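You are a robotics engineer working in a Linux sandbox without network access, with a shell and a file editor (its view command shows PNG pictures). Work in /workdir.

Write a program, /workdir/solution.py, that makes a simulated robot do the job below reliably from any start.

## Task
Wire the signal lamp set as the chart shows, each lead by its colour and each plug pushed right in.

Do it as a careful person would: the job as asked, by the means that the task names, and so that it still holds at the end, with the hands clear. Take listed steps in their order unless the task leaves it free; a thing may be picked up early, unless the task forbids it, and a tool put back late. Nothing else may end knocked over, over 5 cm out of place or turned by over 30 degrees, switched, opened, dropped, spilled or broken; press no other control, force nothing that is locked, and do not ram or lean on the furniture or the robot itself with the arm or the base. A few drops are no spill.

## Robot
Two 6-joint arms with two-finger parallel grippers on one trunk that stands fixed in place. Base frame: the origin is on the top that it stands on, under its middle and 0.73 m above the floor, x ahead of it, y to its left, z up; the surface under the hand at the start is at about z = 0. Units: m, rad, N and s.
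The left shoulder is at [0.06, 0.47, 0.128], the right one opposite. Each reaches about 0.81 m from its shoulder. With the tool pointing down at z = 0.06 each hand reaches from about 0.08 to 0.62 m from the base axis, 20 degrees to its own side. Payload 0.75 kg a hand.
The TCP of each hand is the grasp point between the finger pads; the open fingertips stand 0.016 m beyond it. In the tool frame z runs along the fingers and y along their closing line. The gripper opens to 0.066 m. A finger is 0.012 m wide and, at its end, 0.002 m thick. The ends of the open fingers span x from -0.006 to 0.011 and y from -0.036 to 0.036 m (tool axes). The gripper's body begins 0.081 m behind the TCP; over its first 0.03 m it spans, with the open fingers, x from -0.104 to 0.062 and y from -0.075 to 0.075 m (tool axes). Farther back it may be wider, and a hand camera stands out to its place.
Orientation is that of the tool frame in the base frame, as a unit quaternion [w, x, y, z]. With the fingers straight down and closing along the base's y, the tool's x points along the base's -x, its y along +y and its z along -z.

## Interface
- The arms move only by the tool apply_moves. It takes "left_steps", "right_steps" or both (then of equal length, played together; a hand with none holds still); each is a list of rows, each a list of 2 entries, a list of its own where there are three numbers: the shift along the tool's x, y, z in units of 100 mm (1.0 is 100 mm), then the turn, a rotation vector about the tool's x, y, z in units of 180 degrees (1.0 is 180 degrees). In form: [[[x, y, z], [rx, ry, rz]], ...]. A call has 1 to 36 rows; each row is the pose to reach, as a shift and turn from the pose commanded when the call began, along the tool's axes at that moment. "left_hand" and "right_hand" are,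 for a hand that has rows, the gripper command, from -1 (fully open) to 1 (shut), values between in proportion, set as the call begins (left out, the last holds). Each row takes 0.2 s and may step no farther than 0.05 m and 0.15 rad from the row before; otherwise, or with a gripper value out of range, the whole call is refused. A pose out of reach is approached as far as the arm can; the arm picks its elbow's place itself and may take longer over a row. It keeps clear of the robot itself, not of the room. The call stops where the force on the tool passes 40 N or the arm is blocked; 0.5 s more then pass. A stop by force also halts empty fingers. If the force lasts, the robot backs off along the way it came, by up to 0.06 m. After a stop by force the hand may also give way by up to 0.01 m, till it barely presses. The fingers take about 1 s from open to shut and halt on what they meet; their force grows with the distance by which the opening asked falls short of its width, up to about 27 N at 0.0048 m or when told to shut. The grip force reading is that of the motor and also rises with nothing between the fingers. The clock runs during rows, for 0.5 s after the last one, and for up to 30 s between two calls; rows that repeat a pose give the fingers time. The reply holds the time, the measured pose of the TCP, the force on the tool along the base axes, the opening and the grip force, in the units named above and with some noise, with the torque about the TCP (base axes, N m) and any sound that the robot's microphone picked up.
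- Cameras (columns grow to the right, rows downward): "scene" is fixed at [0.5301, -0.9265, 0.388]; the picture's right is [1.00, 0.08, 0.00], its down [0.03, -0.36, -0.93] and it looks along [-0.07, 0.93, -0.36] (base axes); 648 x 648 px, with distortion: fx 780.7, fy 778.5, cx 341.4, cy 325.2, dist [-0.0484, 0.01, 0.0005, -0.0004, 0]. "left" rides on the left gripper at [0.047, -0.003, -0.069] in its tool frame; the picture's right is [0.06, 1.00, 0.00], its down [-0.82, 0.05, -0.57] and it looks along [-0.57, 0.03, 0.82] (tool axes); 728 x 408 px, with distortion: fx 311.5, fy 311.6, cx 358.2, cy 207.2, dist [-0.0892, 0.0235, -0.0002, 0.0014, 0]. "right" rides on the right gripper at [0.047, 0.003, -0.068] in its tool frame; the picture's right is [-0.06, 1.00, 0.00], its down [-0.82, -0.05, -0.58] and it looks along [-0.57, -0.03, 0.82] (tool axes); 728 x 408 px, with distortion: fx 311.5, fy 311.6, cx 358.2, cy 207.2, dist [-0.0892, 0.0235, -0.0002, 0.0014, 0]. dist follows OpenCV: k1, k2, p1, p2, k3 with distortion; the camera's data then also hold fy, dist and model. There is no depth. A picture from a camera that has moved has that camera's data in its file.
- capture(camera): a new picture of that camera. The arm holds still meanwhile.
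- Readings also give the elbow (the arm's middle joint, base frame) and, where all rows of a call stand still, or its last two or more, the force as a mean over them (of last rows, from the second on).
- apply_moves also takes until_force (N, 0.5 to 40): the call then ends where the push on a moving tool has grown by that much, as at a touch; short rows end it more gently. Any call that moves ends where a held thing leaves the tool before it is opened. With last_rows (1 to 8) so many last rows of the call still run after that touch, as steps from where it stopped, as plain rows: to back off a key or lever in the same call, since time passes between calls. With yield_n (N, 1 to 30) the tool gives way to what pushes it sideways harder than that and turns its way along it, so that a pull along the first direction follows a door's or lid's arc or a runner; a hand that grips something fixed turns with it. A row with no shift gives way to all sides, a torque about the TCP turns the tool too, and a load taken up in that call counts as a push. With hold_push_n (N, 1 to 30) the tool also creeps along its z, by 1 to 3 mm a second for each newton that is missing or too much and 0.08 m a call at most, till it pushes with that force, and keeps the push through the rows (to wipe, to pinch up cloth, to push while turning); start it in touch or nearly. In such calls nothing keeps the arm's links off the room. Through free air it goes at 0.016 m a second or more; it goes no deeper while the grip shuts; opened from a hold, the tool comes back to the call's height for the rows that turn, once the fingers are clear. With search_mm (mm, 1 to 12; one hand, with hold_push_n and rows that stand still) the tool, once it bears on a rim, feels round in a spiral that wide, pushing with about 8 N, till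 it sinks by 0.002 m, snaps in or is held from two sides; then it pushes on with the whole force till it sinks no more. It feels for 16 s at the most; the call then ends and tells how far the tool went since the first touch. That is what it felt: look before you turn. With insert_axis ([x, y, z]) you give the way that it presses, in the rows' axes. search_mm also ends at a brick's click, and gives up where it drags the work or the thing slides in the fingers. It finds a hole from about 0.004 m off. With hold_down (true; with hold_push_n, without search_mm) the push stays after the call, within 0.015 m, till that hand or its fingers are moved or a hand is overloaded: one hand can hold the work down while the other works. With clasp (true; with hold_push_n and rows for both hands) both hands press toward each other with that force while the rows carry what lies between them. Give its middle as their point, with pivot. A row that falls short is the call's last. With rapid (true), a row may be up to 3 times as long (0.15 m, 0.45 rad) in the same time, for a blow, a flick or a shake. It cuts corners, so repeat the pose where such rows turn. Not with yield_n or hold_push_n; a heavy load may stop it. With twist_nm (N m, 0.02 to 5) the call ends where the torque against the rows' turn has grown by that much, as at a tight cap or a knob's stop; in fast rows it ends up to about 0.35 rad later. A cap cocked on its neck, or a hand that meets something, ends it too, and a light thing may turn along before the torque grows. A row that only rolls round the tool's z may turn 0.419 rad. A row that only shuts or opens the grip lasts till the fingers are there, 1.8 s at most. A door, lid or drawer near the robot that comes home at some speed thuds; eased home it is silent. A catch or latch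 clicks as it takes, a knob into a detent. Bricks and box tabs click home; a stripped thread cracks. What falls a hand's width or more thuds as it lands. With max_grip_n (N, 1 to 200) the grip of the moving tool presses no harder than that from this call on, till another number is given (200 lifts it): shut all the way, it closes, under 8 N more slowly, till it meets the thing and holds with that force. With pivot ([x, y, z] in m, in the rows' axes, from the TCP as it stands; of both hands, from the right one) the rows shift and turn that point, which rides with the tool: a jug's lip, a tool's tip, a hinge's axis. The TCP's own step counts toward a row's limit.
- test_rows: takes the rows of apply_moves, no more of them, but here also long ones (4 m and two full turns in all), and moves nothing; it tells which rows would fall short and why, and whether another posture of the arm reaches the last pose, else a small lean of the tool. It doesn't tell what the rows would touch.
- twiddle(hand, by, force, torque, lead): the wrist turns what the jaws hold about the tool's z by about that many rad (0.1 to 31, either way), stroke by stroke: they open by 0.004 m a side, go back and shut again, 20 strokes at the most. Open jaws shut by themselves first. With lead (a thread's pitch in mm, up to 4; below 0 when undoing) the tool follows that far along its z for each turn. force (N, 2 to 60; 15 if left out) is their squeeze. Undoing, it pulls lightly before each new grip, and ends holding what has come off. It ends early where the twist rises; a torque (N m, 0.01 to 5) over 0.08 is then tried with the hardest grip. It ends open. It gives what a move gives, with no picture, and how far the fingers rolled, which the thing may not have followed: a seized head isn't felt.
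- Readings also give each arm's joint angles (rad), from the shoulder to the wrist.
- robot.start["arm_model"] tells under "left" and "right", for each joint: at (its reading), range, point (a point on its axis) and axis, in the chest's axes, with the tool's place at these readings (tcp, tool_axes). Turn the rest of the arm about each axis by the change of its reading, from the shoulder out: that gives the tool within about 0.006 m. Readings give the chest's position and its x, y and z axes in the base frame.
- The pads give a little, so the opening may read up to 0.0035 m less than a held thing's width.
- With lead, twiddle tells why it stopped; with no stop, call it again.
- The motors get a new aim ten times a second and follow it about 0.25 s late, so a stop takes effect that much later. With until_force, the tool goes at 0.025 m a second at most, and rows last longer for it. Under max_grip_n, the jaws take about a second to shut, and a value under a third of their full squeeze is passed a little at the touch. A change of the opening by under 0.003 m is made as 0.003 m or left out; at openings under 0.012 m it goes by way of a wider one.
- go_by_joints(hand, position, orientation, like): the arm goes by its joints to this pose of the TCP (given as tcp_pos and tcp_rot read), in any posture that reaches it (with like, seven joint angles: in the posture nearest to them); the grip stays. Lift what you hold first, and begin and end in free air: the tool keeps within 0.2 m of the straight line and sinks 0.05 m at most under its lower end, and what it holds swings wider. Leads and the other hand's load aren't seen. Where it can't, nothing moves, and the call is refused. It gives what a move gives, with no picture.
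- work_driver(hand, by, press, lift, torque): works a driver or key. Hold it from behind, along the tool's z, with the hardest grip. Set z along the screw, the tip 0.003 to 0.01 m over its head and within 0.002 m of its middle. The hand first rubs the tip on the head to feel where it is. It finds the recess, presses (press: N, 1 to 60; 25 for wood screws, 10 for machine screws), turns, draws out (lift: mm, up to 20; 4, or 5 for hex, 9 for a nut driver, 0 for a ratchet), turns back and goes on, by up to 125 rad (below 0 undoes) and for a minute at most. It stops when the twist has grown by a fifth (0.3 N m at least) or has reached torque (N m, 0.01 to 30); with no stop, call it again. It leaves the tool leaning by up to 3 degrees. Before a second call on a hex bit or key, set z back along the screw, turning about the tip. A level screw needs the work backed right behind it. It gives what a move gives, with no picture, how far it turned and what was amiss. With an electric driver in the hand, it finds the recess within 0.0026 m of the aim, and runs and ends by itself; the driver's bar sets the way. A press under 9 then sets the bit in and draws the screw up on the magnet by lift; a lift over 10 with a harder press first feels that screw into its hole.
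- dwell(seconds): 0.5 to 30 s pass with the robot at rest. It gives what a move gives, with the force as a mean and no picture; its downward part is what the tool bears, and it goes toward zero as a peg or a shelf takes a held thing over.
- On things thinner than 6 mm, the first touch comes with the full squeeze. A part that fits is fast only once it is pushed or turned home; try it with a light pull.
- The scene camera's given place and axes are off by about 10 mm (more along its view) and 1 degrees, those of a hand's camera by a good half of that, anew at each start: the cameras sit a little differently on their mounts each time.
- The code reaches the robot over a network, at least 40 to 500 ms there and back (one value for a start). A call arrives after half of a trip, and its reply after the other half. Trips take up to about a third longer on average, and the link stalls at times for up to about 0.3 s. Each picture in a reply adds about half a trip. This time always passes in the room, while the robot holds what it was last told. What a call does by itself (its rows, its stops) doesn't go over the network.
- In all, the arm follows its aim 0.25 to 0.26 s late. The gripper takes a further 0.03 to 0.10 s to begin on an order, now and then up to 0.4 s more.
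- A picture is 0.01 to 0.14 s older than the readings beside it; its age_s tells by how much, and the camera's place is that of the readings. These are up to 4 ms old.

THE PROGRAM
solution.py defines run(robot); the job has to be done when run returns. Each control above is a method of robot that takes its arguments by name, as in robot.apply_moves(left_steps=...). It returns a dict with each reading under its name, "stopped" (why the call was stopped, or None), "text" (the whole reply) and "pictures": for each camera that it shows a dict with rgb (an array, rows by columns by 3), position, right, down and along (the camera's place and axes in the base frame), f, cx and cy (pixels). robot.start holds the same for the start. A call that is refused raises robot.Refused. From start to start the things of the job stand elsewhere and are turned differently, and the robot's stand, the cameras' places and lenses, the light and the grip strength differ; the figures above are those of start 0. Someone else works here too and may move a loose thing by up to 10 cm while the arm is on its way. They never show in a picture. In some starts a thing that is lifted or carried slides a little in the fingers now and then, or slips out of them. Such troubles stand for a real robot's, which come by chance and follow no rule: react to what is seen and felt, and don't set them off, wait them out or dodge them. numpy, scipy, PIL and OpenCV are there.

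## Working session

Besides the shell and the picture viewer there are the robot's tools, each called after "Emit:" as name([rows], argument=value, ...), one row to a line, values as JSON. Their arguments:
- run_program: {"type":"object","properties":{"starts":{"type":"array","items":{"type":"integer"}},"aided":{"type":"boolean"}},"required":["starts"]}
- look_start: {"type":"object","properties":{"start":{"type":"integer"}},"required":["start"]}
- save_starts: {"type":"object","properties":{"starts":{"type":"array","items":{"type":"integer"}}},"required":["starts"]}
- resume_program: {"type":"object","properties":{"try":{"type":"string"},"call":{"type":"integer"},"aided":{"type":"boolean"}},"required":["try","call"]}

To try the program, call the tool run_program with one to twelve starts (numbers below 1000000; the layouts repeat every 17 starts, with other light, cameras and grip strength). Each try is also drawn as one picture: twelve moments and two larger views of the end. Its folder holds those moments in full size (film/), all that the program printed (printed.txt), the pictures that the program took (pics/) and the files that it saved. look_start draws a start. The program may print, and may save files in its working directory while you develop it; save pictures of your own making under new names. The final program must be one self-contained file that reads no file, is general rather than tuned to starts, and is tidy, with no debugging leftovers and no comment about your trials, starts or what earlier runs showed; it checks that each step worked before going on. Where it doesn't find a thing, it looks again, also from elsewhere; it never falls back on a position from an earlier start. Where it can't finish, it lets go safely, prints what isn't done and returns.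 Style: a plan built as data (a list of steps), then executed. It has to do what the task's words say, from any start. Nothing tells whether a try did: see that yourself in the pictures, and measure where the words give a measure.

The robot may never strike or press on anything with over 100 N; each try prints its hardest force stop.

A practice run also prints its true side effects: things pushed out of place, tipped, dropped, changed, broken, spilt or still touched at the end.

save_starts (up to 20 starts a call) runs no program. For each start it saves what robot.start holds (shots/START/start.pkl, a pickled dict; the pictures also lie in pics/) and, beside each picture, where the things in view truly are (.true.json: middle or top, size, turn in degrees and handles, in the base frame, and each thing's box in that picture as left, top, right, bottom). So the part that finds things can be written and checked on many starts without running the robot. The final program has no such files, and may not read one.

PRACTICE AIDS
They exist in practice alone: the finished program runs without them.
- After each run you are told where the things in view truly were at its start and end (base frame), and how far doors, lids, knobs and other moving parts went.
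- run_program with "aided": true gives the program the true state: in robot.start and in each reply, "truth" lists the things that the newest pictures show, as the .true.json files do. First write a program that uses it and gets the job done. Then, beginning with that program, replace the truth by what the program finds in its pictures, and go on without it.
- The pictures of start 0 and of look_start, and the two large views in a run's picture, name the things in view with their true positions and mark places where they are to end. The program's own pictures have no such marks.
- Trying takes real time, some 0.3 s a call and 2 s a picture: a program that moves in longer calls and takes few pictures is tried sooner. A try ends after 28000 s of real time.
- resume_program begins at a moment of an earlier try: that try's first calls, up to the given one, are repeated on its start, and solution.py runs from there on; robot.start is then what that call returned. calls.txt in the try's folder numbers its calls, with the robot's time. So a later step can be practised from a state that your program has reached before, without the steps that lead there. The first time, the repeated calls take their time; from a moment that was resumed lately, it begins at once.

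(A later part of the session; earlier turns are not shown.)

```bash
cd /workdir && cat src/f_job.py
```

```text
# ------------------------------------------------------------------ the job

FRONT, REAR = 0.0225, 0.04      # how far from its tip a plug is held to pass it on, and to plug it in
SLEEVE = 0.055                  # and to push it home, bearing on the end of its body
STANDING = 0.0115               # how deep its pin is in before that
LANE = [0.05, 0.22], [0.16, 0.21]       # along the row of sockets, how far ahead the plugs are carried
UPRIGHT = 30                    # the fingers' angle to a plug that is ready to go in
STEEPEST = 78                   # the most from which it can be swung there; else it is laid down and taken anew
INWARD = -60                    # the heading at which the left hand works best; the right one's is mirrored
ASIDE, NARROW = 0.032, 0.023    # openings round a plug
CORD = 0.36


def across(heading):
    """The closing line of a hand that leans toward a heading with its camera below."""
    return aim(heading, 0)[:, 1]


def second_hold(first):
    """How another hand can take a plug that is held in this way, clear of the first one's fingers, or None."""
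    options = []
    outward = unit(np.cross([0, 1, 0], FINGER[4] - FINGER[3]))
    for back, shallow in grid(np.arange(0, 0.0041, 0.001), [0, 0.001, 0.002]):
        held = gripped(REAR + back, UPRIGHT, 0.0005 - shallow)
        gap = np.min((carry(holding(first, [0, -1, 0], held), FINGER[2:4]) - FINGER[3]) @ outward)
        if gap > 0.0045:
            options.append((back + 2 * shallow + 3 * max(0.0075 - gap, 0), held))
    return cheapest(options)


class Job:
    def __init__(self, robot):
        self.robot = robot
        self.hands = [Hand(robot, "left"), Hand(robot, "right")]
        self.bench = Bench(self.hands)
        self.wiring = None                                  # each socket's colour
        self.lying = {colour: [] for colour in COLOURS}     # loose plugs, as last seen
        self.home = set()                                   # sockets whose plug has snapped in
        self.mistaken = []                                  # places where a plug seemed to lie, but didn't
        self.scene_frame = None                             # the scene camera's true pose
        self.carried = None                                 # the colour of the plug picked up last
        self.troubled = False                               # whether the last step broke off

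    def other(self, hand):
        return self.hands[1 - self.hands.index(hand)]

    def holder(self):
        return next((hand for hand in self.hands if hand.held), None)

    def park(self, hand):
        rest = pose([0.42, 0.42 * hand.sign, 0.22], aim(0, 10))
        if np.linalg.norm(hand.tool[:3, 3] - rest[:3, 3]) > 0.04:
            hand.travel(rest)

    # --- looking round

    def viewpoint(self, hand, point, distance):
        """A pose from which the hand's camera sees a point beside its fingertips, or None."""
        options = []
        toward = heading_of(point - hand.linkage.shoulder)
        sight = hand.mount[:3, 3] + distance * unit([-0.25, 0, 1])
        for heading, tilt in grid([0, toward], np.arange(-10, 41, 5)):
            tool = put(sight, point, aim(heading, tilt))
            options.append((abs(tilt) + 0.1 * abs(heading) + self.bench.strain(hand, tool, OPEN), tool))
        return cheapest(options)

    def overlook(self, hand):
        """Looks for the set from above, as far as a held plug's cord allows. Tells whether it was found."""
        self.park(self.other(hand))
        for x, y, tilt in ((0.39, 0.16, 8), (0.44, 0.14, 18), (0.36, 0.2, -2), (0.42, 0.05, 22), (0.48, 0.2, 0)):
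            tool = hand.linkage.drawn_in(pose([x, y * hand.sign, 0.24], aim(-10 * hand.sign, tilt)))
            if not hand.held or self.tether(self.carried, tool[:3, 3]) < 10:
                hand.travel(tool)
                view = hand.look(learn_mount=hand.width > 0.06)
                if self.bench.observe(hand, view, widely=True) and not self.bench.shifted:
                    return True
        return False

    def find_set(self):
        for hand in self.hands:
            self.park(hand)
        for hand in self.hands:
            if not self.overlook(hand):
                raise Trouble(f"the {hand.side} hand's camera does not find the set")
            for y, z, heading, tilt in ((0.2, 0.15, 85, 10), (0.13, 0.13, 50, 28)):
                place = carry(self.bench.set, [0.06, y * hand.sign, z])
                hand.travel(hand.linkage.drawn_in(pose(place, aim(-heading * hand.sign, tilt))))
                self.bench.observe(hand, hand.look(learn_mount=True))
            self.park(hand)
        self.bench.shifted = False

    def follow_set(self):
        """Finds the set anew if it may have been moved. A plug that hinders this is laid down."""
        if self.bench.shifted and not any(map(self.overlook, [self.holder()] if self.holder() else self.hands)):
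            self.put_down()
            raise Trouble("the set is out of sight")

    def scene(self):
        """A view of the scene camera, whose pose is put right by the set.

        Notes if the set has been moved far. While a plug is held, a lesser shift is left to the hand's close looks.
        """
        bench = self.bench
        view = View(self.robot.capture(camera="scene")["pictures"]["scene"], self.scene_frame)
        here = find_face(view, SET_FACE, slid(bench.set, span(0.01, 0.005), span(0.01, 0.005), [0]))
        best = find_face(view, SET_FACE, slid(bench.set, span(0.11, 0.01), span(0.125, 0.0125), span(0.21, 0.07)))
        if best and self.scene_frame is None:
            self.scene_frame = view.frame = bench.set @ inverse(best.frame) @ view.frame
        elif best:
            far = np.abs(carry(best.frame - bench.set, SOCKETS)).max() > 0.03
            bench.shifted = far and best.hits > (here.hits + 30 if here else 0) or bench.shifted and not self.holder()
        return view

    def chart_views(self):
        yield self.scene()
        yield View(self.robot.start["pictures"]["scene"], self.scene_frame)
        for x, y, z, heading, tilt in ((0.42, 0.22, 0.22, 130, 75), (0.48, 0.28, 0.16, 110, 75),
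                                       (0.42, 0.28, 0.28, 110, 60)):
            for hand in self.hands:
                hand.move(pose([x, y * hand.sign, z], aim(-heading * hand.sign, tilt)))
                view = hand.look()
                self.park(hand)
                yield view

    def read_chart(self):
        """Reads each socket's colour off the chart, from as many views as that takes."""
        behind = self.bench.set @ pose([-0.16, 0, 0])
        frames = slid(behind, span(0.12, 0.015), span(0.27, 0.015), span(0.35, 0.07))
        dots = [None] * len(SOCKETS)
        for view in self.chart_views():
            sighting = find_face(view, CHART_FACE, frames, tries=6)
            if sighting:
                dots = [new or old for new, old in zip(read_dots(view, sighting.frame), dots)]
            if all(dots.count(colour) == 2 for colour in COLOURS):
                self.wiring, self.bench.chart = dots, sighting.frame
                return
        raise Trouble("the chart could not be read")

    def lying_about(self, view, find, colour, radius):
        """What a finder sees of a lead, lying on the board or on the set; the clearest first."""
        for index in self.bench.filled:
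            hide_plug(view, self.bench.seated(index))
        for x, y, half_x, half_y, top in BLOCKS[:4]:
            view.hide(carry(self.bench.set, grid([x - half_x, x + half_x], [y - half_y, y + half_y], [SET_Z, top])))
        found = []
        for top in (BOARD_Z, SET_Z):
            for part in find(view, colour, top + radius):
                place = carry(inverse(self.bench.set), part.middle)
                on_set, off_board = outside(place, [[0, 0]], SET_HALF) < 0, outside(place, [BOARD_MIDDLE], BOARD_HALF)
                mistakes = sum(np.linalg.norm(part.middle - other) < 0.02 for other in self.mistaken)
                part.score -= 0.08 * on_set + 0.1 * (off_board > 0) + 0.15 * mistakes
                if on_set == (top == SET_Z) and off_board < 0.12 and -0.05 < place[0] < 0.3:
                    found.append(part)
        return sorted(found, key=lambda part: -part.score)

    def loose_plugs(self, view, colour):
        loose = 2 - list(self.bench.filled.values()).count(colour)
        return self.lying_about(view, find_plugs, colour, BODY_RADIUS)[:loose] if loose else []

    def board_views(self, likely):
        """Views of the board from above, of some likely places first."""
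        rest = [carry(self.bench.set, [x, y * side, BOARD_Z])
                for x, y in ((0.14, 0.3), (0.13, 0.09), (0.0, 0.3), (0.02, 0.1)) for side in (1, -1)]
        for place in likely + rest:
            hand = self.hands[int(place[1] < 0)]
            tool = self.viewpoint(hand, place, 0.27)
            if tool is not None:
                self.park(self.other(hand))
                hand.travel(tool, width=OPEN)
                view = hand.look()
                self.bench.observe(hand, view)
                yield view

    def seek(self, colour):
        """Looks over the board, where the lead was last seen first, till a loose plug shows."""
        view, before = self.scene(), self.lying[colour]
        self.follow_set()
        self.lying = {each: self.loose_plugs(view, each) for each in COLOURS}
        best = []
        for number, view in enumerate(self.board_views([plug.middle for plug in self.lying[colour] + before])):
            best = max(self.loose_plugs(view, colour), best, key=lambda plugs: plugs[0].score if plugs else 0)
            if best and best[0].score > 0.72 - 0.03 * number:
                break
        self.lying[colour] = [plug for plug in best if plug.score > max(best[0].score - 0.2, 0.45)]

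    # --- choosing poses

    def plugging(self, hand, socket, held):
        """The cost and closing line with which a hand best pushes a held plug into a socket."""
        options = []
        for heading in np.arange(20, 96, 7.5):
            line = self.bench.set[:3, :3] @ across(-heading * hand.sign)
            home, over = (holding(self.bench.seated(socket, gap), line, held) for gap in (-PIN, 0.02))
            cost = self.bench.strain(hand, home, 0.02, socket) + self.bench.strain(hand, over, 0.012, socket)
            hidden = socket + hand.sign in self.bench.filled or socket + 2 * hand.sign in self.bench.filled
            options.append((cost + 0.1 * abs(heading - 57) + 0.6 * hidden * max(heading - 50, 0), line))
        return min(options, key=lambda option: option[0])

    def suits(self, hand, socket):
        """Whether a hand gets at a socket with ease, or at least as well as the other."""
        own, others = (self.plugging(each, socket, gripped(REAR, UPRIGHT))[0] for each in (hand, self.other(hand)))
        return own <= max(others, 8)

    def picking(self, hand, plug, from_tip, wish):
        """The cost and pose with which a hand best takes a lying plug, near a wished angle."""
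        options = []
        for angle, lean, skew in grid(np.arange(55, 116, 5), span(24, 8), span(16, 8)):
            axis = turn(np.radians(skew) * UP) @ unit(plug.axis * LEVEL)
            line = turn(np.radians(lean) * axis) @ np.cross(axis, UP)
            taken = Plug(plug.at(from_tip) + (from_tip - BODY_MIDDLE) * axis, axis)
            options.append((0.4 * abs(angle - wish) + 0.025 * lean ** 2 + 0.06 * skew ** 2,
                            holding(taken, line, gripped(from_tip, angle))))
        return thriftiest(options, lambda tool: self.bench.strain(hand, tool, ASIDE))

    def tether(self, colour, point):
        """A cost for taking a plug to a point while the lead's other end is plugged in."""
        spans = [np.linalg.norm(self.bench.seated(index).at(PLUG_END) - point)
                 for index, filled in self.bench.filled.items() if filled == colour]
        return 0.01 * max(1000 * (max(spans, default=0) - 0.68 * CORD), 0) ** 2

    def stretch(self, hand, colour):
        """A cost for working a lead's loose plug over to a hand's own side of the board."""
        return self.tether(colour, carry(self.bench.set, [0.16, 0.2 * hand.sign, BOARD_Z]))

    # --- the steps for one plug

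    def check_grip(self, hand, colour):
        """Looks at the plug in the fingers and at the set."""
        view = hand.look()
        hand.held = hand.find_held(view, colour)
        self.bench.observe(hand, view)

    def straddle(self, hand, tool, ground):
        """Comes down round a lying thing till the fingertips are on the ground."""
        hand.move(pose(0.02 * UP) @ tool, step=0.012)
        hand.settle(PAD, carry(tool, PAD) + 0.012 * UP, 0.002, tries=2)
        lowest = carry(tool, gripper_hull(NARROW)[:4])[:, 2].min()
        hand.move(pose((ground - lowest) * UP) @ tool, step=0.005, width=NARROW, touching=True)
        hand.shove(PAD, carry(tool, PAD), 3)

    def fetch(self, colour, socket):
        """Takes a lead lightly by its cord and draws it out onto the open board."""
        bench, likely = self.bench, [plug.middle for plug in self.lying[colour]]
        end = (likely + [bench.socket(socket)])[0]
        for view in self.board_views(likely):
            options = []
            for piece in self.lying_about(view, find_cords, colour, CORD_RADIUS)[:20]:
                cost = 400 * abs(np.linalg.norm(piece.middle - end) - 0.06) - 60 * piece.score
                free = all(np.linalg.norm(piece.middle - bench.socket(index)) > 0.045 for index in bench.filled)
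                for hand in self.hands:
                    outward = piece.middle - hand.linkage.shoulder
                    if free and np.linalg.norm(outward) < 0.74:
                        options.append((cost + self.stretch(hand, colour),
                                        (hand, Plug(piece.middle, piece.axis * np.sign(piece.axis @ outward)))))
            choice = thriftiest(options, lambda choice: self.picking(*choice, BODY_MIDDLE, 70)[0])[1]
            if choice is not None:
                break
        else:
            raise Trouble(f"no part of the {colour} lead can be taken")
        hand, piece = choice
        self.mistaken.append(piece.middle)
        tool = self.picking(hand, piece, BODY_MIDDLE, 70)[1]
        self.park(self.other(hand))
        hand.travel(hand.raised(tool, piece.middle[2] + 0.05), width=ASIDE)
        self.straddle(hand, tool, piece.middle[2] - CORD_RADIUS)
        hand.grip(0.008)
        hand.shove(PAD, carry(tool, PAD), 4)
        hand.grip(0, force=2.5)
        taken, end = carry(inverse(bench.set), [piece.middle, end])
        way = ([0.16, 0.28 * hand.sign, 0] - end) * LEVEL
        goal = np.clip(taken + unit(way) * np.clip(np.linalg.norm(way), 0.1, 0.18), [0.12, -0.38, 0], [0.22, 0.38, 1])
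        slack = [place for place in carry(bench.set, np.linspace(taken, goal, 8)) if self.tether(colour, place) < 1]
        if slack and 0.001 < hand.width < 0.006:
< truncated lines 276-409 >
...tool)

    def meeting(self, giver, taker, colour, socket, wanted):
        """The giver's pose for a handover ahead of the set, the taker coming from the plug's other side."""
        options = []
        ahead = carry(self.bench.set, SOCKETS[socket] + [0.11, 0, 0.07])
        for x, y, z, heading, tilt, lean in grid(np.arange(0.42, 0.61, 0.02), span(0.12, 0.03), [0.12, 0.15, 0.18],
                                                 [75, 90, 105], [35, 45, 55], [0, 15, 30]):
            place = np.array([x, y, z])
            cost = (np.abs(place - ahead) @ [150, 40, 50] + 0.1 * abs(tilt - 40) + 0.1 * lean
                    + self.tether(colour, place + 0.02 * UP))
            options.append((cost, put(PAD, place, turn([0, -np.radians(lean), 0]) @ aim(-heading * taker.sign, tilt))))

        def giving(taking):
            return holding(wanted.moved(taking), -taking[:3, 1], giver.held)

        def strain(taking):
            backed = giving(taking) @ pose([0, 0, -0.045])
            return self.bench.strain(taker, taking, 0.045) + max(self.bench.strain(giver, giving(taking), 0.04),
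                                                                 self.bench.strain(giver, backed, 0.04))

        taking = thriftiest(options, strain)[1]
        return None if taking is None else giving(taking)

    def back_away(self, hand):
        """Takes a hand off a plug and along the front of the board, on its side so that the cord slides off it."""
        backed, roll = hand.tool @ pose([0, 0, -0.04]), turn(hand.sign * np.pi / 2 * UP)
        rolled = put(PAD, carry(backed, PAD) + 0.01 * UP, aim(heading_of(backed[:3, 2]), 55) @ roll)
        aside = put(PAD, carry(self.bench.set, [0.18, 0.27 * hand.sign, 0.17]), aim(-40 * hand.sign, 35) @ roll)
        hand.move(backed, hand.leaned(rolled), hand.leaned(aside))
        self.park(hand)

    def hand_over(self, giver, taker, colour, socket):
        """Passes the plug to the other hand. Tells whether that could be done."""
        def taking(back):
            return holding(giver.held.moved(giver.tool), -giver.tool[:3, 1], wanted) @ pose([0, 0, -back])

        wanted = second_hold(giver.held)
        giving = wanted and self.meeting(giver, taker, colour, socket, wanted)
        if giving is None:
            return False
        self.park(taker)
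        self.bring(giver, colour, giving)
        way = [taker.linkage.drawn_in(taking(0.12))]
        for _ in range(2):
            self.check_grip(giver, colour)
            wanted = second_hold(giver.held) or wanted
            taker.move(*way, taking(0.04), width=0.045)
            self.bench.observe(taker, taker.look())
            taker.move(taking(0.008), step=0.012)
            taker.settle(PAD, carry(taking(0), PAD), 0.0017, tries=4)
            taker.grip(0)
            if taker.has_body:
                break
            taker.grip(0.045)
            way = []
        else:
            taker.move(taker.linkage.drawn_in(taking(0.12)))
            self.park(taker)
            return False
        passed = giver.held.moved(inverse(taker.tool) @ giver.tool)
        taker.held = gripped(passed.from_tip(PAD), passed.angle)
        giver.let_go(0.04)
        self.back_away(giver)
        self.check_grip(taker, colour)
        return True

    def make_upright(self, colour, socket):
        """Gets the plug into the hand that is to plug it in, held by its rear and nearly along the fingers."""
        if socket in self.bench.filled:
            return
        for attempt in range(7):
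            hand = self.holder()
            suits = self.suits(hand, socket)
            usable = suits and 0.027 < hand.held.from_tip(PAD) < 0.048 and 0 < hand.held.angle < STEEPEST
            cost = self.plugging(hand, socket, hand.held)[0]
            if usable and (hand.held.angle > UPRIGHT + 11 + attempt or hand.held.angle < UPRIGHT - 2 and cost > 40):
                self.swing(hand, colour)
            elif usable and np.isfinite(cost):
                return
            elif suits or not self.hand_over(hand, self.other(hand), colour, socket):
                self.lay_down(hand, colour, turned=suits)
                self.pick(colour, socket)
        raise Trouble("the plug sits badly in the fingers")

    def slant(self, hand, socket):
        """The way from a socket along which a hand comes in, so that no joint has to turn back against its friction."""
        inward = unit((hand.linkage.shoulder - self.bench.socket(socket)) * LEVEL)
        return UP + 0.35 * inward + 0.35 * hand.sign * np.cross(inward, UP)

    def hover(self, hand, colour, socket, line, heights):
        """Comes down toward the socket, looking at each height. Gives the colours of cords across the pin."""
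        bench, slant = self.bench, self.slant(hand, socket)
        for height in heights:
            hand.move(pose(height * slant) @ holding(bench.seated(socket, 0.002), line, hand.held), step=0.01)
            view = hand.look()
            hand.held = hand.find_held(view, colour)
            if not bench.observe(hand, view):
                self.scene()
            if bench.shifted:
                raise Trouble("the set is not where it was")
        frame = hand.tool @ hand.held.frame([0, 1, 0])
        return [each for each in {colour, *bench.filled.values()}
                if cord_across_pin(view, each, frame, bench.socket(socket), RING_COLOURS[socket])]

    def enter(self, hand, colour, socket):
        """Lowers the pin into the socket's mouth. Tells whether it went in."""
        tip, mouth = hand.held.at(0), self.bench.socket(socket)
        hand.shift(tip, mouth + 0.002 * UP + 0.004 * self.slant(hand, socket))
        hand.settle(tip, mouth + 0.002 * UP, 0.0012, tries=2)
        if np.linalg.norm(carry(hand.tool, tip) - mouth) > 0.009:
            raise Trouble("the way to the socket is blocked")
        for push in (2, 2, 4, 6):
            if carry(hand.tool, tip)[2] > SET_Z - 0.0035:
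                hand.shove(tip, mouth, push)
        view = hand.look()
        seen = carry(hand.tool, hand.find_held(view, colour).at(0))
        self.bench.observe(hand, view)
        return carry(hand.tool, tip)[2] < SET_Z - 0.0025 and np.linalg.norm((seen - mouth) * LEVEL) < 0.005

    def draw_out(self, hand, socket):
        """Lifts the pin straight off the socket's mouth. Tells whether it came free."""
        tip, mouth = hand.held.at(0), self.bench.socket(socket)
        for pull in (2, 3, 5, 7):
            if carry(hand.tool, tip)[2] < SET_Z - 0.001:
                hand.shove(tip, mouth, -pull)
        if carry(hand.tool, tip)[2] < SET_Z - 0.002:
            return False
        hand.shift(tip, mouth + 0.012 * UP)
        return True

    def press_in(self, hand, socket, pushes):
        """Pushes the plug down, harder each time, till it snaps or the fingers slide; seats it and lets go."""
        from_tip = hand.held.from_tip(PAD)
        point = hand.held.at(from_tip)
        outward = unit((self.bench.socket(socket) - hand.linkage.shoulder) * LEVEL)
        for push, sway in zip(pushes, (0, 0, 0, 0, -1, 1, 0, -1.5, 1.5, 0)):
            hand.shove(point, self.bench.socket(socket) + 0.001 * sway * outward, push)
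            if hand.snapped or carry(hand.tool, point)[2] < self.bench.seated(socket).at(from_tip)[2] - 0.003:
                break
        if hand.snapped:
            self.home.add(socket)
            hand.shove(point, self.bench.socket(socket), min(push + 5, 31))
        hand.let_up()
        hand.let_go(0.02)
        self.bench.loosen(0.001)

    def plug_in(self, colour, socket):
        """Comes in low from the front and puts the plug in far enough for it to stand.

        Where its own cord crosses the pin, the plug is lifted out over it and comes down behind it.
        Another cord is pushed back with the pin, which is then lifted out of its bight.
        """
        hand, bench = self.holder(), self.bench
        if socket in bench.filled:
            return
        self.park(self.other(hand))
        self.scene()
        self.follow_set()
        line = self.plugging(hand, socket, hand.held)[1]

        def over(ahead, gap):
            return hand.leaned(pose(ahead * bench.set[:3, 0]) @ holding(bench.seated(socket, gap), line, hand.held))

        self.bring(hand, colour, over(0.08, 0.02))
        hand.snapped = False
        heights, lifts = (0.018, 0.009), [0.08, 0.1, 0.08, 0.06]
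        for _ in range(10):
            cords = self.hover(hand, colour, socket, line, heights)
            if cords and lifts:
                lift, heights = lifts.pop(0), (0.018, 0.009)
                way = ([(0, lift), (-0.02, lift), (-0.02, 0.025)] if colour in cords
                       else [(-0.018, 0.012), (-0.012, lift / 2), (0, lift / 2)])
                hand.move(*(over(*stop) for stop in way), step=0.015)
            elif not self.enter(hand, colour, socket) and self.draw_out(hand, socket):
                heights = (0.009,)
            else:
                break
        else:
            raise Trouble("the pin did not find the socket")
        bench.filled[socket] = colour
        self.press_in(hand, socket, (7, 9, 11, 13))
        if socket in self.home:
            self.leave(hand)

    def push_home(self, colour, socket):
        """Takes the standing plug by its sleeve, which bears a harder push than its smooth body does."""
        bench = self.bench
        if socket in self.home:
            return
        if socket not in bench.filled:
            raise Trouble("no plug stands in the socket")
        sleeve = bench.seated(socket, -STANDING).at(SLEEVE)
        hand = min(self.hands, key=lambda hand: np.linalg.norm(carry(hand.tool, PAD) - sleeve))
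        if np.linalg.norm(carry(hand.tool, PAD) - sleeve) > 0.05:
            hand = self.return_to(colour, socket)
        hand.settle(PAD, bench.seated(socket, -STANDING).at(SLEEVE), 0.002, tries=2)
        hand.grip(0)
        if hand.width < 0.003:
            raise Trouble("the fingers missed the standing plug")
        hand.held = bench.seated(socket, -STANDING).moved(inverse(hand.tool))
        self.press_in(hand, socket, (13, 17, 20, 23, 24, 25, 27, 27, 27, 30))
        self.leave(hand)
        if socket not in self.home:
            raise Trouble("the plug did not snap home")

    def leave(self, hand):
        hand.move(hand.tool @ pose([0, 0, -0.06]))
        self.park(hand)

    def return_to(self, colour, socket):
        """Brings a hand back to a socket where a plug was left standing, and makes sure that it does."""
        bench, held = self.bench, gripped(SLEEVE, UPRIGHT)
        hand = min(self.hands, key=lambda hand: self.plugging(hand, socket, held)[0])
        line = self.plugging(hand, socket, held)[1]

        def taking(back):
            return holding(bench.seated(socket, -STANDING), line, held) @ pose([0, 0, -back])

        self.put_down()
        self.park(self.other(hand))
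        hand.travel(taking(0.03), width=ASIDE)
        view = hand.look()
        if not stands(view, colour, bench.socket(socket)):
            del bench.filled[socket]
            self.home.discard(socket)
            raise Trouble(f"the {colour} plug does not stand in {SOCKET_NAMES[socket]}")
        bench.observe(hand, view)
        if socket not in self.home:
            hand.move(taking(0.008), step=0.008, width=0.02)
            hand.snapped = False
        return hand

    def inspect(self):
        """Makes sure that each plug still stands; one that doesn't show from above is looked at closely."""
        self.put_down()
        view = next(self.board_views([carry(self.bench.set, SOCKETS.mean(axis=0))]))
        for socket, colour in list(self.bench.filled.items()):
            if not stands(view, colour, self.bench.socket(socket)):
                self.return_to(colour, socket)

    def recover(self):
        """After trouble: lifts the hands and opens the empty ones. The set may have been moved."""
        self.troubled, self.bench.shifted = False, True
        seated = [self.bench.seated(socket).at(0) for socket in self.bench.filled]
        for hand in self.hands:
            if hand.held and any(np.linalg.norm(hand.held.moved(hand.tool).at(0) - tip) < PIN for tip in seated):
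                hand.held = None
            if not hand.held and hand.width < 0.02:
                hand.grip(0.024)
            hand.move(hand.raised(hand.tool, 0.12))

    def put_down(self):
        if self.holder():
            self.lay_down(self.holder(), self.carried)

    def stand_clear(self):
        for hand in self.hands:
            if hand.held:
                hand.let_go(ASIDE)
            self.park(hand)


# ----------------------------------------------------------------- the plan

Step = namedtuple("Step", "aim actions arguments tries")

SURVEY = [Step("find the set and read the chart", ["find_set", "read_chart"], (), 3)]
CLEAR_UP = [Step("lay down what is still held", ["put_down"], (), 3),
            Step("take the hands away", ["stand_clear"], (), 3)]


def wiring_plan(wiring):
    """Lead by lead and from the middle of the row outward; a long lead comes last, outer end first."""
    leads = [sorted((socket for socket, each in enumerate(wiring) if each == colour), key=lambda s: abs(s - 3.5))
             for colour in COLOURS]
    long = [lead for lead in leads if np.ptp(lead) > 4]
    plan = []
    for lead in [lead for lead in leads if lead not in long] + [lead[::-1] for lead in long]:
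        for socket in lead:
            colour, name = wiring[socket], SOCKET_NAMES[socket]
            plan += [Step(f"put a {colour} plug into {name}", ["pick", "make_upright", "plug_in"], (colour, socket), 5),
                     Step(f"push the {colour} plug in {name} right in", ["push_home"], (colour, socket), 1)]
    return plan + [Step("see that all plugs have stayed in", ["inspect"], (), 1)]


def execute(job, step):
    """Carries out a step, beginning it anew after trouble. Tells whether it was done."""
    for _ in range(step.tries):
        try:
            if job.troubled:
                job.recover()
            for action in step.actions:
                getattr(job, action)(*step.arguments)
            return True
        except Exception as trouble:
            print(f"Trying to {step.aim}: {trouble}")
            job.troubled = True
    return False


def work_through(job, plan, rounds=1):
    """Goes through a plan till each step is done; a step that is done already takes no action."""
    for _ in range(rounds):
        undone = [step for step in plan if not execute(job, step)]
        if not undone:
            return True
    for step in undone:
        print(f"NOT DONE: {step.aim}")
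    return False


def run(robot):
    job = Job(robot)
    done = work_through(job, SURVEY) and work_through(job, wiring_plan(job.wiring), rounds=4)
    work_through(job, CLEAR_UP)
    print("All plugs are in and have snapped home." if done else "NOT DONE: the set is not fully wired")
```

```bash
cd /workdir && sed -n 274,412p src/f_job.py
```

```text
        slack = [place for place in carry(bench.set, np.linspace(taken, goal, 8)) if self.tether(colour, place) < 1]
        if slack and 0.001 < hand.width < 0.006:
            bench.shifted = True
            hand.move(hand.raised(hand.tool, taken[2] + 0.025),
                      hand.leaned(put(PAD, slack[-1] + 0.025 * UP, tool[:3, :3])), step=0.012)
        hand.grip(ASIDE)
        hand.move(hand.raised(hand.tool, 0.12))

    def best_pick(self, colour, socket, most):
        """The hand, loose plug, hold and pose that serve a socket best, or None if all cost more than so much."""
        options = []
        for hand in self.hands:
            suits = self.suits(hand, socket)
            from_tip, wish, extra = (REAR, 55, 0) if suits else (FRONT, 80, 25)
            for plug in self.lying[colour]:
                cost, tool = self.picking(hand, plug, from_tip, wish)
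                if cost < most and suits and plug.moved(inverse(tool)).angle > STEEPEST:
                    cost += self.stretch(hand, colour)
                if cost < most:
                    nearness = 300 * np.linalg.norm(plug.middle - self.bench.socket(socket))
                    options.append((cost + extra + nearness, (hand, plug, from_tip, tool)))
        return cheapest(options)

    def choose_plug(self, colour, socket):
        """Seeks a plug for a socket. One that is hidden or lies badly is drawn out first."""
        for most in (50, 70, 100, 200):
            self.seek(colour)
            choice = self.best_pick(colour, socket, most)
            if choice:
                return choice
            self.fetch(colour, socket)
        raise Trouble(f"no hand can take the {colour} plug")

    def come_over(self, colour, socket):
        """Brings a hand over a loose plug. Where a close look shows it lying otherwise, the choice is made anew."""
        choice = self.choose_plug(colour, socket)
        for _ in range(3):
            hand, plug, from_tip, tool = choice
            self.park(self.other(hand))
            hand.travel(hand.linkage.drawn_in(pose(0.02 * UP) @ tool @ pose([0, 0, -0.04])), width=ASIDE)
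            view = hand.look()
            seen = find_again(view, colour, plug)
            if seen and seen.axis @ plug.axis > 0:
                self.lying[colour].remove(plug)
                return hand, seen, from_tip, pose(seen.at(from_tip) - plug.at(from_tip)) @ tool
            self.lying[colour] = [seen] if seen else self.loose_plugs(view, colour)
            choice = self.best_pick(colour, socket, 100)
            if not choice:
                break
        self.mistaken.append(plug.middle)
        raise Trouble(f"the {colour} plug is not where it was seen")

    def pick(self, colour, socket):
        if self.carried != colour:
            self.put_down()
        if self.holder() or socket in self.bench.filled:
            return
        self.carried = colour
        hand, plug, from_tip, tool = self.come_over(colour, socket)
        self.straddle(hand, tool, plug.middle[2] - BODY_RADIUS)
        hand.grip(0)
        if not hand.has_body:
            hand.grip(ASIDE)
            raise Trouble(f"the fingers missed the {colour} plug")
        hand.held = gripped(from_tip, plug.moved(inverse(hand.tool)).angle)
        hand.move(hand.raised(hand.tool, plug.middle[2] + 0.07))
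        self.check_grip(hand, colour)

    def free_spot(self, hand, colour, poses, wish):
        """The poses that a hand needs, at the best place on the board and near a wished heading."""
        options = []
        here, loose = carry(hand.tool, PAD), sum(self.lying.values(), [])
        for x, y in grid(np.arange(0.11, 0.24, 0.03), np.arange(0.08, 0.41, 0.04) * hand.sign):
            spot = carry(self.bench.set, [x, y, BOARD_Z])
            crowd = 0.055 - min([0.055] + [np.linalg.norm(plug.middle - spot) for plug in loose])
            cost = 30 * np.linalg.norm(spot - here) + 1000 * crowd + self.tether(colour, spot + 0.1 * UP)
            for heading in span(105, 15):
                off = abs(heading - wish)
                options.append((cost + 0.05 * off + 0.01 * max(off - 60, 0) ** 2, (spot, heading)))
        choice = thriftiest(options, lambda each: sum(self.bench.strain(hand, tool, 0.02) for tool in poses(*each)))[1]
        if choice is None:
            raise Trouble("there is no free place on the board")
        return poses(*choice)

    def swing(self, hand, colour):
        """Stands the plug on its pin and swings the hand round it, holding it lightly, till it is upright."""
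        def poses(spot, heading):
            axis = aim(heading, np.clip(64 - hand.held.angle, -6, 4))[:, 2]
            return [holding(Plug(spot - BODY_MIDDLE * axis, axis), across(heading), held)
                    for held in (hand.held, gripped(hand.held.from_tip(PAD), UPRIGHT))]

        tool = self.free_spot(hand, colour, poses, INWARD * hand.sign)[0]
        hand.travel(pose(0.025 * UP) @ tool, height=0.12)
        hand.move(pose(0.002 * UP) @ tool, step=0.008)
        hand.bear_down(4, [hand.command] * 8, width=0, max_grip_n=10)
        way, third = np.sign(hand.held.angle - UPRIGHT), abs(hand.held.angle - UPRIGHT) / 3 + 2
        for last in (False, False, True):
            if last:
                hand.held = hand.find_held(hand.look(), colour)
                third = np.clip(way * (hand.held.angle - UPRIGHT), 0, third + 2)
            first = hand.command
            hand.bear_down(5, [nudge([0, 0, 0, *first[:3, 1] * angle], carry(first, PAD)) @ first
                               for angle in np.linspace(0, np.radians(way * third), 7)[1:]])
            hand.held = gripped(hand.held.from_tip(PAD) - 0.0007, hand.held.angle - way * third, hand.held.depth)
        hand.grip(0)
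        hand.move(hand.raised(hand.tool, 0.09))
        self.check_grip(hand, colour)

    def lay_down(self, hand, colour, turned=True):
        """Lays the held plug on the board, turned to suit this hand or pointing about as it does."""
        def poses(spot, heading):
            lying = Plug(spot + (BODY_RADIUS + 0.004) * UP, aim(heading, 90)[:, 2])
            return [holding(lying, -across(heading), gripped(BODY_MIDDLE, np.clip(hand.held.angle, 55, 110)))]

        wish = INWARD * hand.sign if turned else heading_of(np.cross(UP, hand.tool[:3, 1]))
        tool = self.free_spot(hand, colour, poses, wish)[0]
        lowest = min(carry(tool, hand.held.at(place))[2] for place in (0, PLUG_END))
        tool[2, 3] += max(BOARD_Z + 0.006 - lowest, 0)
        hand.travel(pose(0.025 * UP) @ tool)
        hand.move(tool, step=0.006, touching=True)
        self.lying[colour].append(hand.held.moved(hand.tool))
        hand.let_go(ASIDE)
        hand.move(hand.raised(hand.tool, 0.1))

    def bring(self, hand, colour, tool):
        """Carries a plug along the front of the board, which keeps its cord ahead of the sockets."""
        first, last = (carry(inverse(self.bench.set) @ each, PAD)[1] for each in (hand.tool, tool))
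        stops = [hand.raised(hand.tool, 0.1)]
        for share in np.linspace(0, 1, int(abs(first - last) / 0.08) + 1, endpoint=False):
            y = first + share * (last - first)
            place = carry(self.bench.set, [np.interp(abs(y), *LANE), y, 0.12])
            between = hand.linkage.between(hand.tool, tool, share)
            q = hand.linkage.joints(hand.leaned(put(PAD, place, between[:3, :3])))
            if self.tether(colour, place) < 1:
                stops.append(hand.linkage.tool([*q[:5], hand.linkage.joints(between)[5]]))
        hand.move(*(stop for stop in stops if hand.slack(stop) > 0), tool)

    def meeting(self, giver, taker, colour, socket, wanted):
        """The giver's pose for a handover ahead of the set, the taker coming from the plug's other side."""
```

```bash
cd /workdir && cat src/d_hand.py src/e_bench.py
```

```text
# ---------------------------------------------------------------- the hands

OPEN = 0.066
FRICTION = np.radians([0.28, 0.7, 0.36, 0.3, 0.4, 0.45])    # how far each joint trails its command
STIFFNESS = np.array([80, 220, 240, 35, 75, 15])            # of each joint, N m per rad


class Hand:
    """One arm. Poses given to it are true ones; it allows for joint offsets and friction."""

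    def __init__(self, robot, side):
        self.robot, self.side, self.sign = robot, side, 1 if side == "left" else -1
        self.model = robot.start["arm_model"][side]
        self.linkage = Linkage(self.model, np.array(robot.start["chest position"]))
        self.offsets = np.zeros(6)      # true joint angles less the read ones
        self.lead = np.zeros(6)         # commanded joint angles less the read ones
        self.held = None                # the plug in the fingers, in tool axes
        self.shut_at = 0.0              # the opening at which the fingers last came to rest
        self.snapped = False            # whether a snap was heard since this hand came to a socket
        self.note(robot.start)
        self.given = self.mount = inverse(self.read) @ camera_pose(self.capture())
        self.mounts = []

    def capture(self):
        return self.robot.capture(camera=self.side)["pictures"][self.side]

    def note(self, reply):
        axes = np.eye(3)
        for axis, angle, at in zip(self.model["axis"], reply[f"{self.side}_joint angles"], self.model["at"]):
            axes = axes @ turn(np.multiply(axis, angle - at))
        axes = Rotation.from_matrix(axes @ np.transpose(self.model["tool_axes"])).as_matrix()
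        self.read = pose(reply[f"{self.side}_tcp_pos"], axes)
        self.width = reply[f"{self.side}_grip_width"]
        self.force = np.array(reply[f"{self.side}_ft_force"])
        self.snapped |= "snap" in reply["text"]

    def shifted(self, tool, offsets):
        q = self.linkage.joints(tool)
        return self.linkage.tool(q + offsets) @ inverse(self.linkage.tool(q)) @ tool

    @property
    def tool(self):
        return self.shifted(self.read, self.offsets)

    @property
    def command(self):
        return self.shifted(self.read, self.lead)

    @property
    def has_body(self):
        """Whether the fingers have shut on something as thick as a plug's body."""
        return 0.009 < self.width < 0.0135

    def slack(self, tool):
        return min(self.linkage.slack(tool), self.linkage.slack(self.shifted(tool, -self.offsets)))

    def look(self, learn_mount=False):
        view = View(self.capture())
        if learn_mount:
            mount, share = fit_mount(view, self.given, self.width)
            if share > 0.75:
                self.mounts.append(mount)
                axes = Rotation.from_matrix([mount[:3, :3] for mount in self.mounts]).mean().as_matrix()
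                self.mount = pose(np.mean(self.mounts, axis=0)[:3, 3], axes)
        view.frame = self.tool @ self.mount
        hide_fingers(view, self.mount, self.width)
        return view

    def find_held(self, view, colour):
        """The held plug as a view of this hand's camera shows it."""
        view = copy(view)
        view.frame = self.mount
        return find_held(view, colour, self.held)

    def play(self, commands, width=None, **options):
        """Sends commanded poses as rows."""
        if width is not None:
            options[f"{self.side}_hand"] = float(1 - 2 * width / OPEN)
        poses = [self.command]
        for command in commands:
            before = poses[-1]
            step = inverse(before) @ command
            change = np.r_[step[:3, 3], turn_of(step)]
            count = int(max(np.linalg.norm(change[:3]) / 0.045, np.linalg.norm(change[3:]) / 0.14)) + 1
            poses += [before @ nudge(change * (k + 1) / count) for k in range(count)]
        for i in range(0, len(poses) - 1, 36):
            steps = [inverse(poses[i]) @ command for command in poses[i + 1:i + 37]]
            rows = [[(step[:3, 3] * 10).tolist(), (turn_of(step) / np.pi).tolist()] for step in steps]
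            reply = self.robot.apply_moves(**{f"{self.side}_steps": rows}, **options)
            self.note(reply)
            self.lead = self.linkage.joints(poses[i] @ steps[-1]) - self.linkage.joints(self.read)
            stopped = reply["stopped"] or ("out of reach" in reply["text"] and "out of reach")
            if stopped:
                self.lead = np.zeros(6)
            if self.held and self.width < self.shut_at - 0.0025:
                self.held = None
                raise Trouble("the plug slipped from the fingers")
            if stopped:
                raise Trouble(f"the {self.side} hand was stopped: {stopped}")

    def follow(self, way, touching=False, **options):
        """Goes through poses as they are read, each joint's command leading it by its friction."""
        now, lead, commands = self.linkage.joints(self.read), self.lead, []
        for tool in way + way[-1:] * 2:
            q = self.linkage.joints(tool)
            lead = np.clip(lead + 8 * (q - now), -FRICTION, FRICTION)
            commands.append(self.shifted(tool, lead))
            now = q
        self.play(commands, **options)
        if not touching:
            self.lead = lead

    def line(self, first, last, step):
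        """Poses along a way: straight where it is short, else as the joints turn evenly."""
        whole, turning = inverse(first) @ last, np.abs(self.linkage.joints(last) - self.linkage.joints(first))
        change = np.r_[whole[:3, 3], turn_of(whole)]
        count = int(max(np.linalg.norm(change[:3]) / step, np.linalg.norm(change[3:]) / 0.09,
                        turning.max() / 0.1)) + 1
        return [first @ nudge(change * k / count) if turning.max() < 0.6
                else self.linkage.between(first, last, k / count) for k in range(1, count)] + [last]

    def move(self, *tools, step=0.025, **options):
        stops = [self.read] + [self.shifted(tool, -self.offsets) for tool in tools]
        self.follow([tool for leg in zip(stops, stops[1:]) for tool in self.line(*leg, step)], **options)

    def raised(self, tool, height):
        """The pose with the fingertips at least that high, drawn in as the reach asks."""
        rise = height - carry(tool, PAD)[2]
        return self.linkage.drawn_in(pose(rise * UP) @ tool) if rise > 0 else tool

    def leaned(self, tool):
        """The pose, leaned about the fingertips toward the shoulder as far as the reach asks."""
        tip = carry(tool, PAD)
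        hinge = unit(np.cross(tip - self.linkage.shoulder, UP))
        options = []
        for angle in range(0, 61, 5):
            lean = self.linkage.drawn_in(nudge([0, 0, 0, *hinge * np.radians(angle)], tip) @ tool)
            missed = np.linalg.norm(carry(lean, PAD) - tip)
            options.append((missed + 0.0002 * angle + 0.1 * max(3 - self.slack(lean), 0), lean))
        return cheapest(options)

    def travel(self, tool, height=0.16, **options):
        """Goes up, across and down."""
        self.move(self.raised(self.tool, height), self.raised(tool, height), tool, **options)

    def trace(self, point, places, **options):
        """Takes a point of the tool through places close by, the wrist's joints staying as they are."""
        levers = self.linkage.levers(self.linkage.joints(self.read), point)[:3]
        changes = (places - carry(self.tool, point)) @ np.linalg.inv(levers)
        self.follow([self.shifted(self.read, np.r_[change, 0, 0, 0]) for change in changes], **options)

    def shift(self, point, place):
        """Eases a point of the tool to a place close by."""
        self.trace(point, place + np.linspace(0.8, 0, 5)[:, None] ** 2 * (carry(self.tool, point) - place))

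    def settle(self, point, place, within, tries=3):
        """Shifts again while the point is off its place; its height counts half."""
        for _ in range(tries):
            if np.linalg.norm((place - carry(self.tool, point)) * [1, 1, 0.5]) > within:
                self.shift(point, place)

    def grip(self, width, force=200):
        self.play([self.command], width, max_grip_n=force)
        self.shut_at = self.width

    def let_go(self, width):
        self.held = None
        self.grip(width)

    def let_up(self):
        """Stops bearing on what the fingers touch."""
        self.play([self.read] * 2)

    def shove(self, point, place, push):
        """Pushes down with a force, or pulls, while steering a point of the tool to stay over a place."""
        levers = self.linkage.levers(self.linkage.joints(self.read), point)
        way = (place - carry(self.tool, point)) * LEVEL - 0.001 * np.sign(push) * UP
        change = np.r_[way @ np.linalg.inv(levers[:3]), 0, 0, 0]
        lead = np.clip(4 * change, -FRICTION, FRICTION) - push * levers @ UP / STIFFNESS
        self.play([self.shifted(self.read, change + lead)] * 3)

    def bear_down(self, force, commands, **options):
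        self.play(commands, hold_push_n=force, insert_axis=(-self.command[2, :3]).tolist(), **options)
        self.lead = self.linkage.levers(self.linkage.joints(self.read)) @ -self.force / STIFFNESS


# ------------------------------------------------------- what is known so far

def gripper_hull(width):
    """Points on the gripper's outside (tool axes), the fingertips first."""
    half = width / 2
    corners = np.array([[-0.0016, half + 0.001, 0.016], [0.0084, half + 0.001, 0.016],
                        [-0.006, half + 0.007, 0.004], [0.011, half + 0.007, 0.004],
                        [-0.011, half + 0.014, -0.01], [0.014, half + 0.014, -0.01],
                        [-0.018, half + 0.024, -0.03], [0.018, half + 0.024, -0.03],
                        [-0.022, half + 0.036, -0.055], [0.022, half + 0.036, -0.055],
                        *grid([-0.035, 0.0, 0.035], [0.0, 0.025, 0.05, 0.075], [-0.081, -0.11]),
                        *grid([0.04, 0.062], [0.0, 0.02], [-0.066, -0.095]),
                        *grid([-0.07, -0.104], [0.0, 0.022], [-0.094, -0.12]),
                        *grid([-0.035, 0.035], [0.035], [-0.15, -0.2, -0.23])])
    return np.stack([corners, corners * [1, -1, 1]], axis=1).reshape(-1, 3)


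# Lamp, battery, buzzer and key, and the set's base: middle (x, y), half size (x, y) and top.
BLOCKS = np.array([[-0.035, -0.147, 0.025, 0.025, 0.089], [-0.035, -0.049, 0.025, 0.04, 0.078],
                   [-0.035, 0.049, 0.027, 0.027, 0.07], [-0.035, 0.147, 0.035, 0.045, 0.078],
                   [0.0, 0.0, *SET_HALF, SET_Z]])


class Bench:
    """Where the set and the chart stand and how the arms' readings are off, kept up by each look."""

    def __init__(self, hands):
        self.hands = hands
        self.state = np.zeros(15)       # the set's x, y and turn; each arm's joint offsets
        self.doubt = np.diag(np.r_[0.3, 0.3, 0.5, np.tile(np.radians([0.6, 0.6, 0.8, 2, 2, 2]), 2)] ** 2)
        self.set = self.chart = None
        self.shifted = False            # whether the set may have moved since its place was last made sure of
        self.filled = {}                # socket: colour

    def socket(self, index):
        return carry(self.set, SOCKETS[index])

    def seated(self, index, gap=-PIN):
        """A plug upright over a socket, its tip a gap above it."""
        return Plug(self.socket(index) + (BODY_MIDDLE + gap) * UP, -UP)

    def loosen(self, by):
        """Allows for the set having slid by about so much."""
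        self.doubt[:3, :3] += np.diag(np.array([by, by, 5 * by]) ** 2)

    def learn(self, hand, view, sighting):
        """A Kalman update from the set as one hand's camera saw it."""
        own = 3 + 6 * self.hands.index(hand) + np.arange(6)
        seen = hand.mount @ inverse(view.frame) @ sighting.frame
        pivot = carry(inverse(sighting.frame), sighting.pivot)

        def error(state):
            off = inverse(nudge([*state[:2], 0, 0, 0, state[2]])) @ hand.shifted(hand.read, state[own]) @ seen
            return np.r_[carry(off, pivot) - pivot, turn_of(off)]

        if self.set is None:
            self.state[:3] = *sighting.frame[:2, 3], np.radians(heading_of(sighting.frame[:3, 0]))
        now = error(self.state)
        slopes = np.column_stack([error(self.state + step) - now for step in np.eye(15) * 1e-5]) / 1e-5
        self.doubt[own, own] += np.radians([0.04, 0.06, 0.08, 0.1, 0.15, 0.1]) ** 2
        away = np.linalg.norm(sighting.pivot - view.frame[:3, 3])
        noise = np.diag(np.repeat([0.003 * away, 0.008 + 0.3 / sighting.hits], 3) ** 2)
        if now @ np.linalg.solve(slopes @ self.doubt @ slopes.T + noise, now) > 40:
            self.loosen(np.linalg.norm(now[:2]) + abs(now[5]) / 5)
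        gain = self.doubt @ slopes.T @ np.linalg.inv(slopes @ self.doubt @ slopes.T + noise)
        self.state -= gain @ now
        self.doubt -= gain @ slopes @ self.doubt
        self.set = nudge([*self.state[:2], 0, 0, 0, self.state[2]])
        for arm, offsets in zip(self.hands, self.state[3:].reshape(2, 6)):
            arm.offsets = offsets.copy()
        view.frame = hand.tool @ hand.mount

    def observe(self, hand, view, widely=False):
        """Looks for the set in a hand's view and learns from it. Tells whether it was there."""
        bare = copy(view)
        for index in self.filled:
            hide_plug(bare, self.seated(index))
        if hand.held:
            hide_plug(bare, hand.held.moved(hand.tool))
        if widely:
            frames = slid(pose([0.43, 0, 0]), span(0.16, 0.01), span(0.25, 0.0125), span(0.49, 0.07))
            sighting = find_face(bare, SET_FACE, frames, tries=6)
            if sighting and sighting.hits < max(100, 3 * sighting.misses):
                sighting = None
        else:
            sighting = best_sighting([fit_face(bare, SET_FACE, self.set, 0.004)])
            if not sighting or sighting.hits < 4 * sighting.misses:
                frames = slid(self.set, span(0.005, 0.005), span(0.005, 0.005), [0])
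                around = slid(self.set, span(0.024, 0.006), span(0.024, 0.006), span(0.07, 0.035))
                sighting = best_sighting([fit_face(bare, SET_FACE, frame, 0.006) for frame in frames]
                                         + [sighting, find_face(bare, SET_FACE, around)])
        if sighting:
            before = self.set
            self.learn(hand, view, sighting)
            moved = 0 if before is None else np.abs(carry(self.set - before, SOCKETS)).max()
            self.shifted = moved > 0.03 if widely else self.shifted or moved > 0.006
        return sighting is not None

    def clearance(self, hand, tool, width, socket=None):
        """The least gap from a hand in this pose to the set, its plugs, the board and the chart."""
        hull = carry(tool, gripper_hull(width))
        points = carry(inverse(self.set), hull)
        plugs = [[*SOCKETS[index, :2], 0.006, 0.006, SET_Z + 0.045] for index in self.filled if index != socket]
        blocks = np.array([*BLOCKS, *plugs])
        beyond = np.dstack([np.abs(points[:, None, :2] - blocks[:, :2]) - blocks[:, 2:4],
                            points[:, None, 2] - blocks[:, 4]])
        gaps = [np.min(np.linalg.norm(np.maximum(beyond, 0), axis=2) + np.minimum(beyond.max(axis=2), 0)),
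                points[12:, 2].min() - BOARD_Z]
        if self.chart is not None:
            elbow, wrist, _ = hand.linkage.links(hand.linkage.joints(tool))
            arm = np.vstack([np.linspace(hand.linkage.shoulder, elbow, 10), np.linspace(elbow, wrist, 10)])
            for part, thickness in ((hull, 0.01), (arm, 0.035)):
                on_sheet = carry(inverse(self.chart @ SHEET), part) + [SHEET_HALF[0], 0, 0]
                beyond = np.maximum(np.abs(on_sheet) - [*SHEET_HALF, 0], 0)
                gaps.append(np.linalg.norm(beyond, axis=1).min() - thickness)
        return min(gaps)

    def strain(self, hand, tool, width, socket=None):
        """A cost for a pose that is near the arm's limits or near things; infinite if it can't be."""
        slack = hand.slack(tool)
        gap = self.clearance(hand, tool, width, socket) if slack > 0 else 0
        if gap <= 0:
            return np.inf
        elbow = np.degrees(hand.linkage.joints(tool)[2])
        return np.maximum([10 - slack, 16 - 1000 * gap, 40 - elbow], 0) ** 2 @ [0.15, 0.15, 0.07]
```

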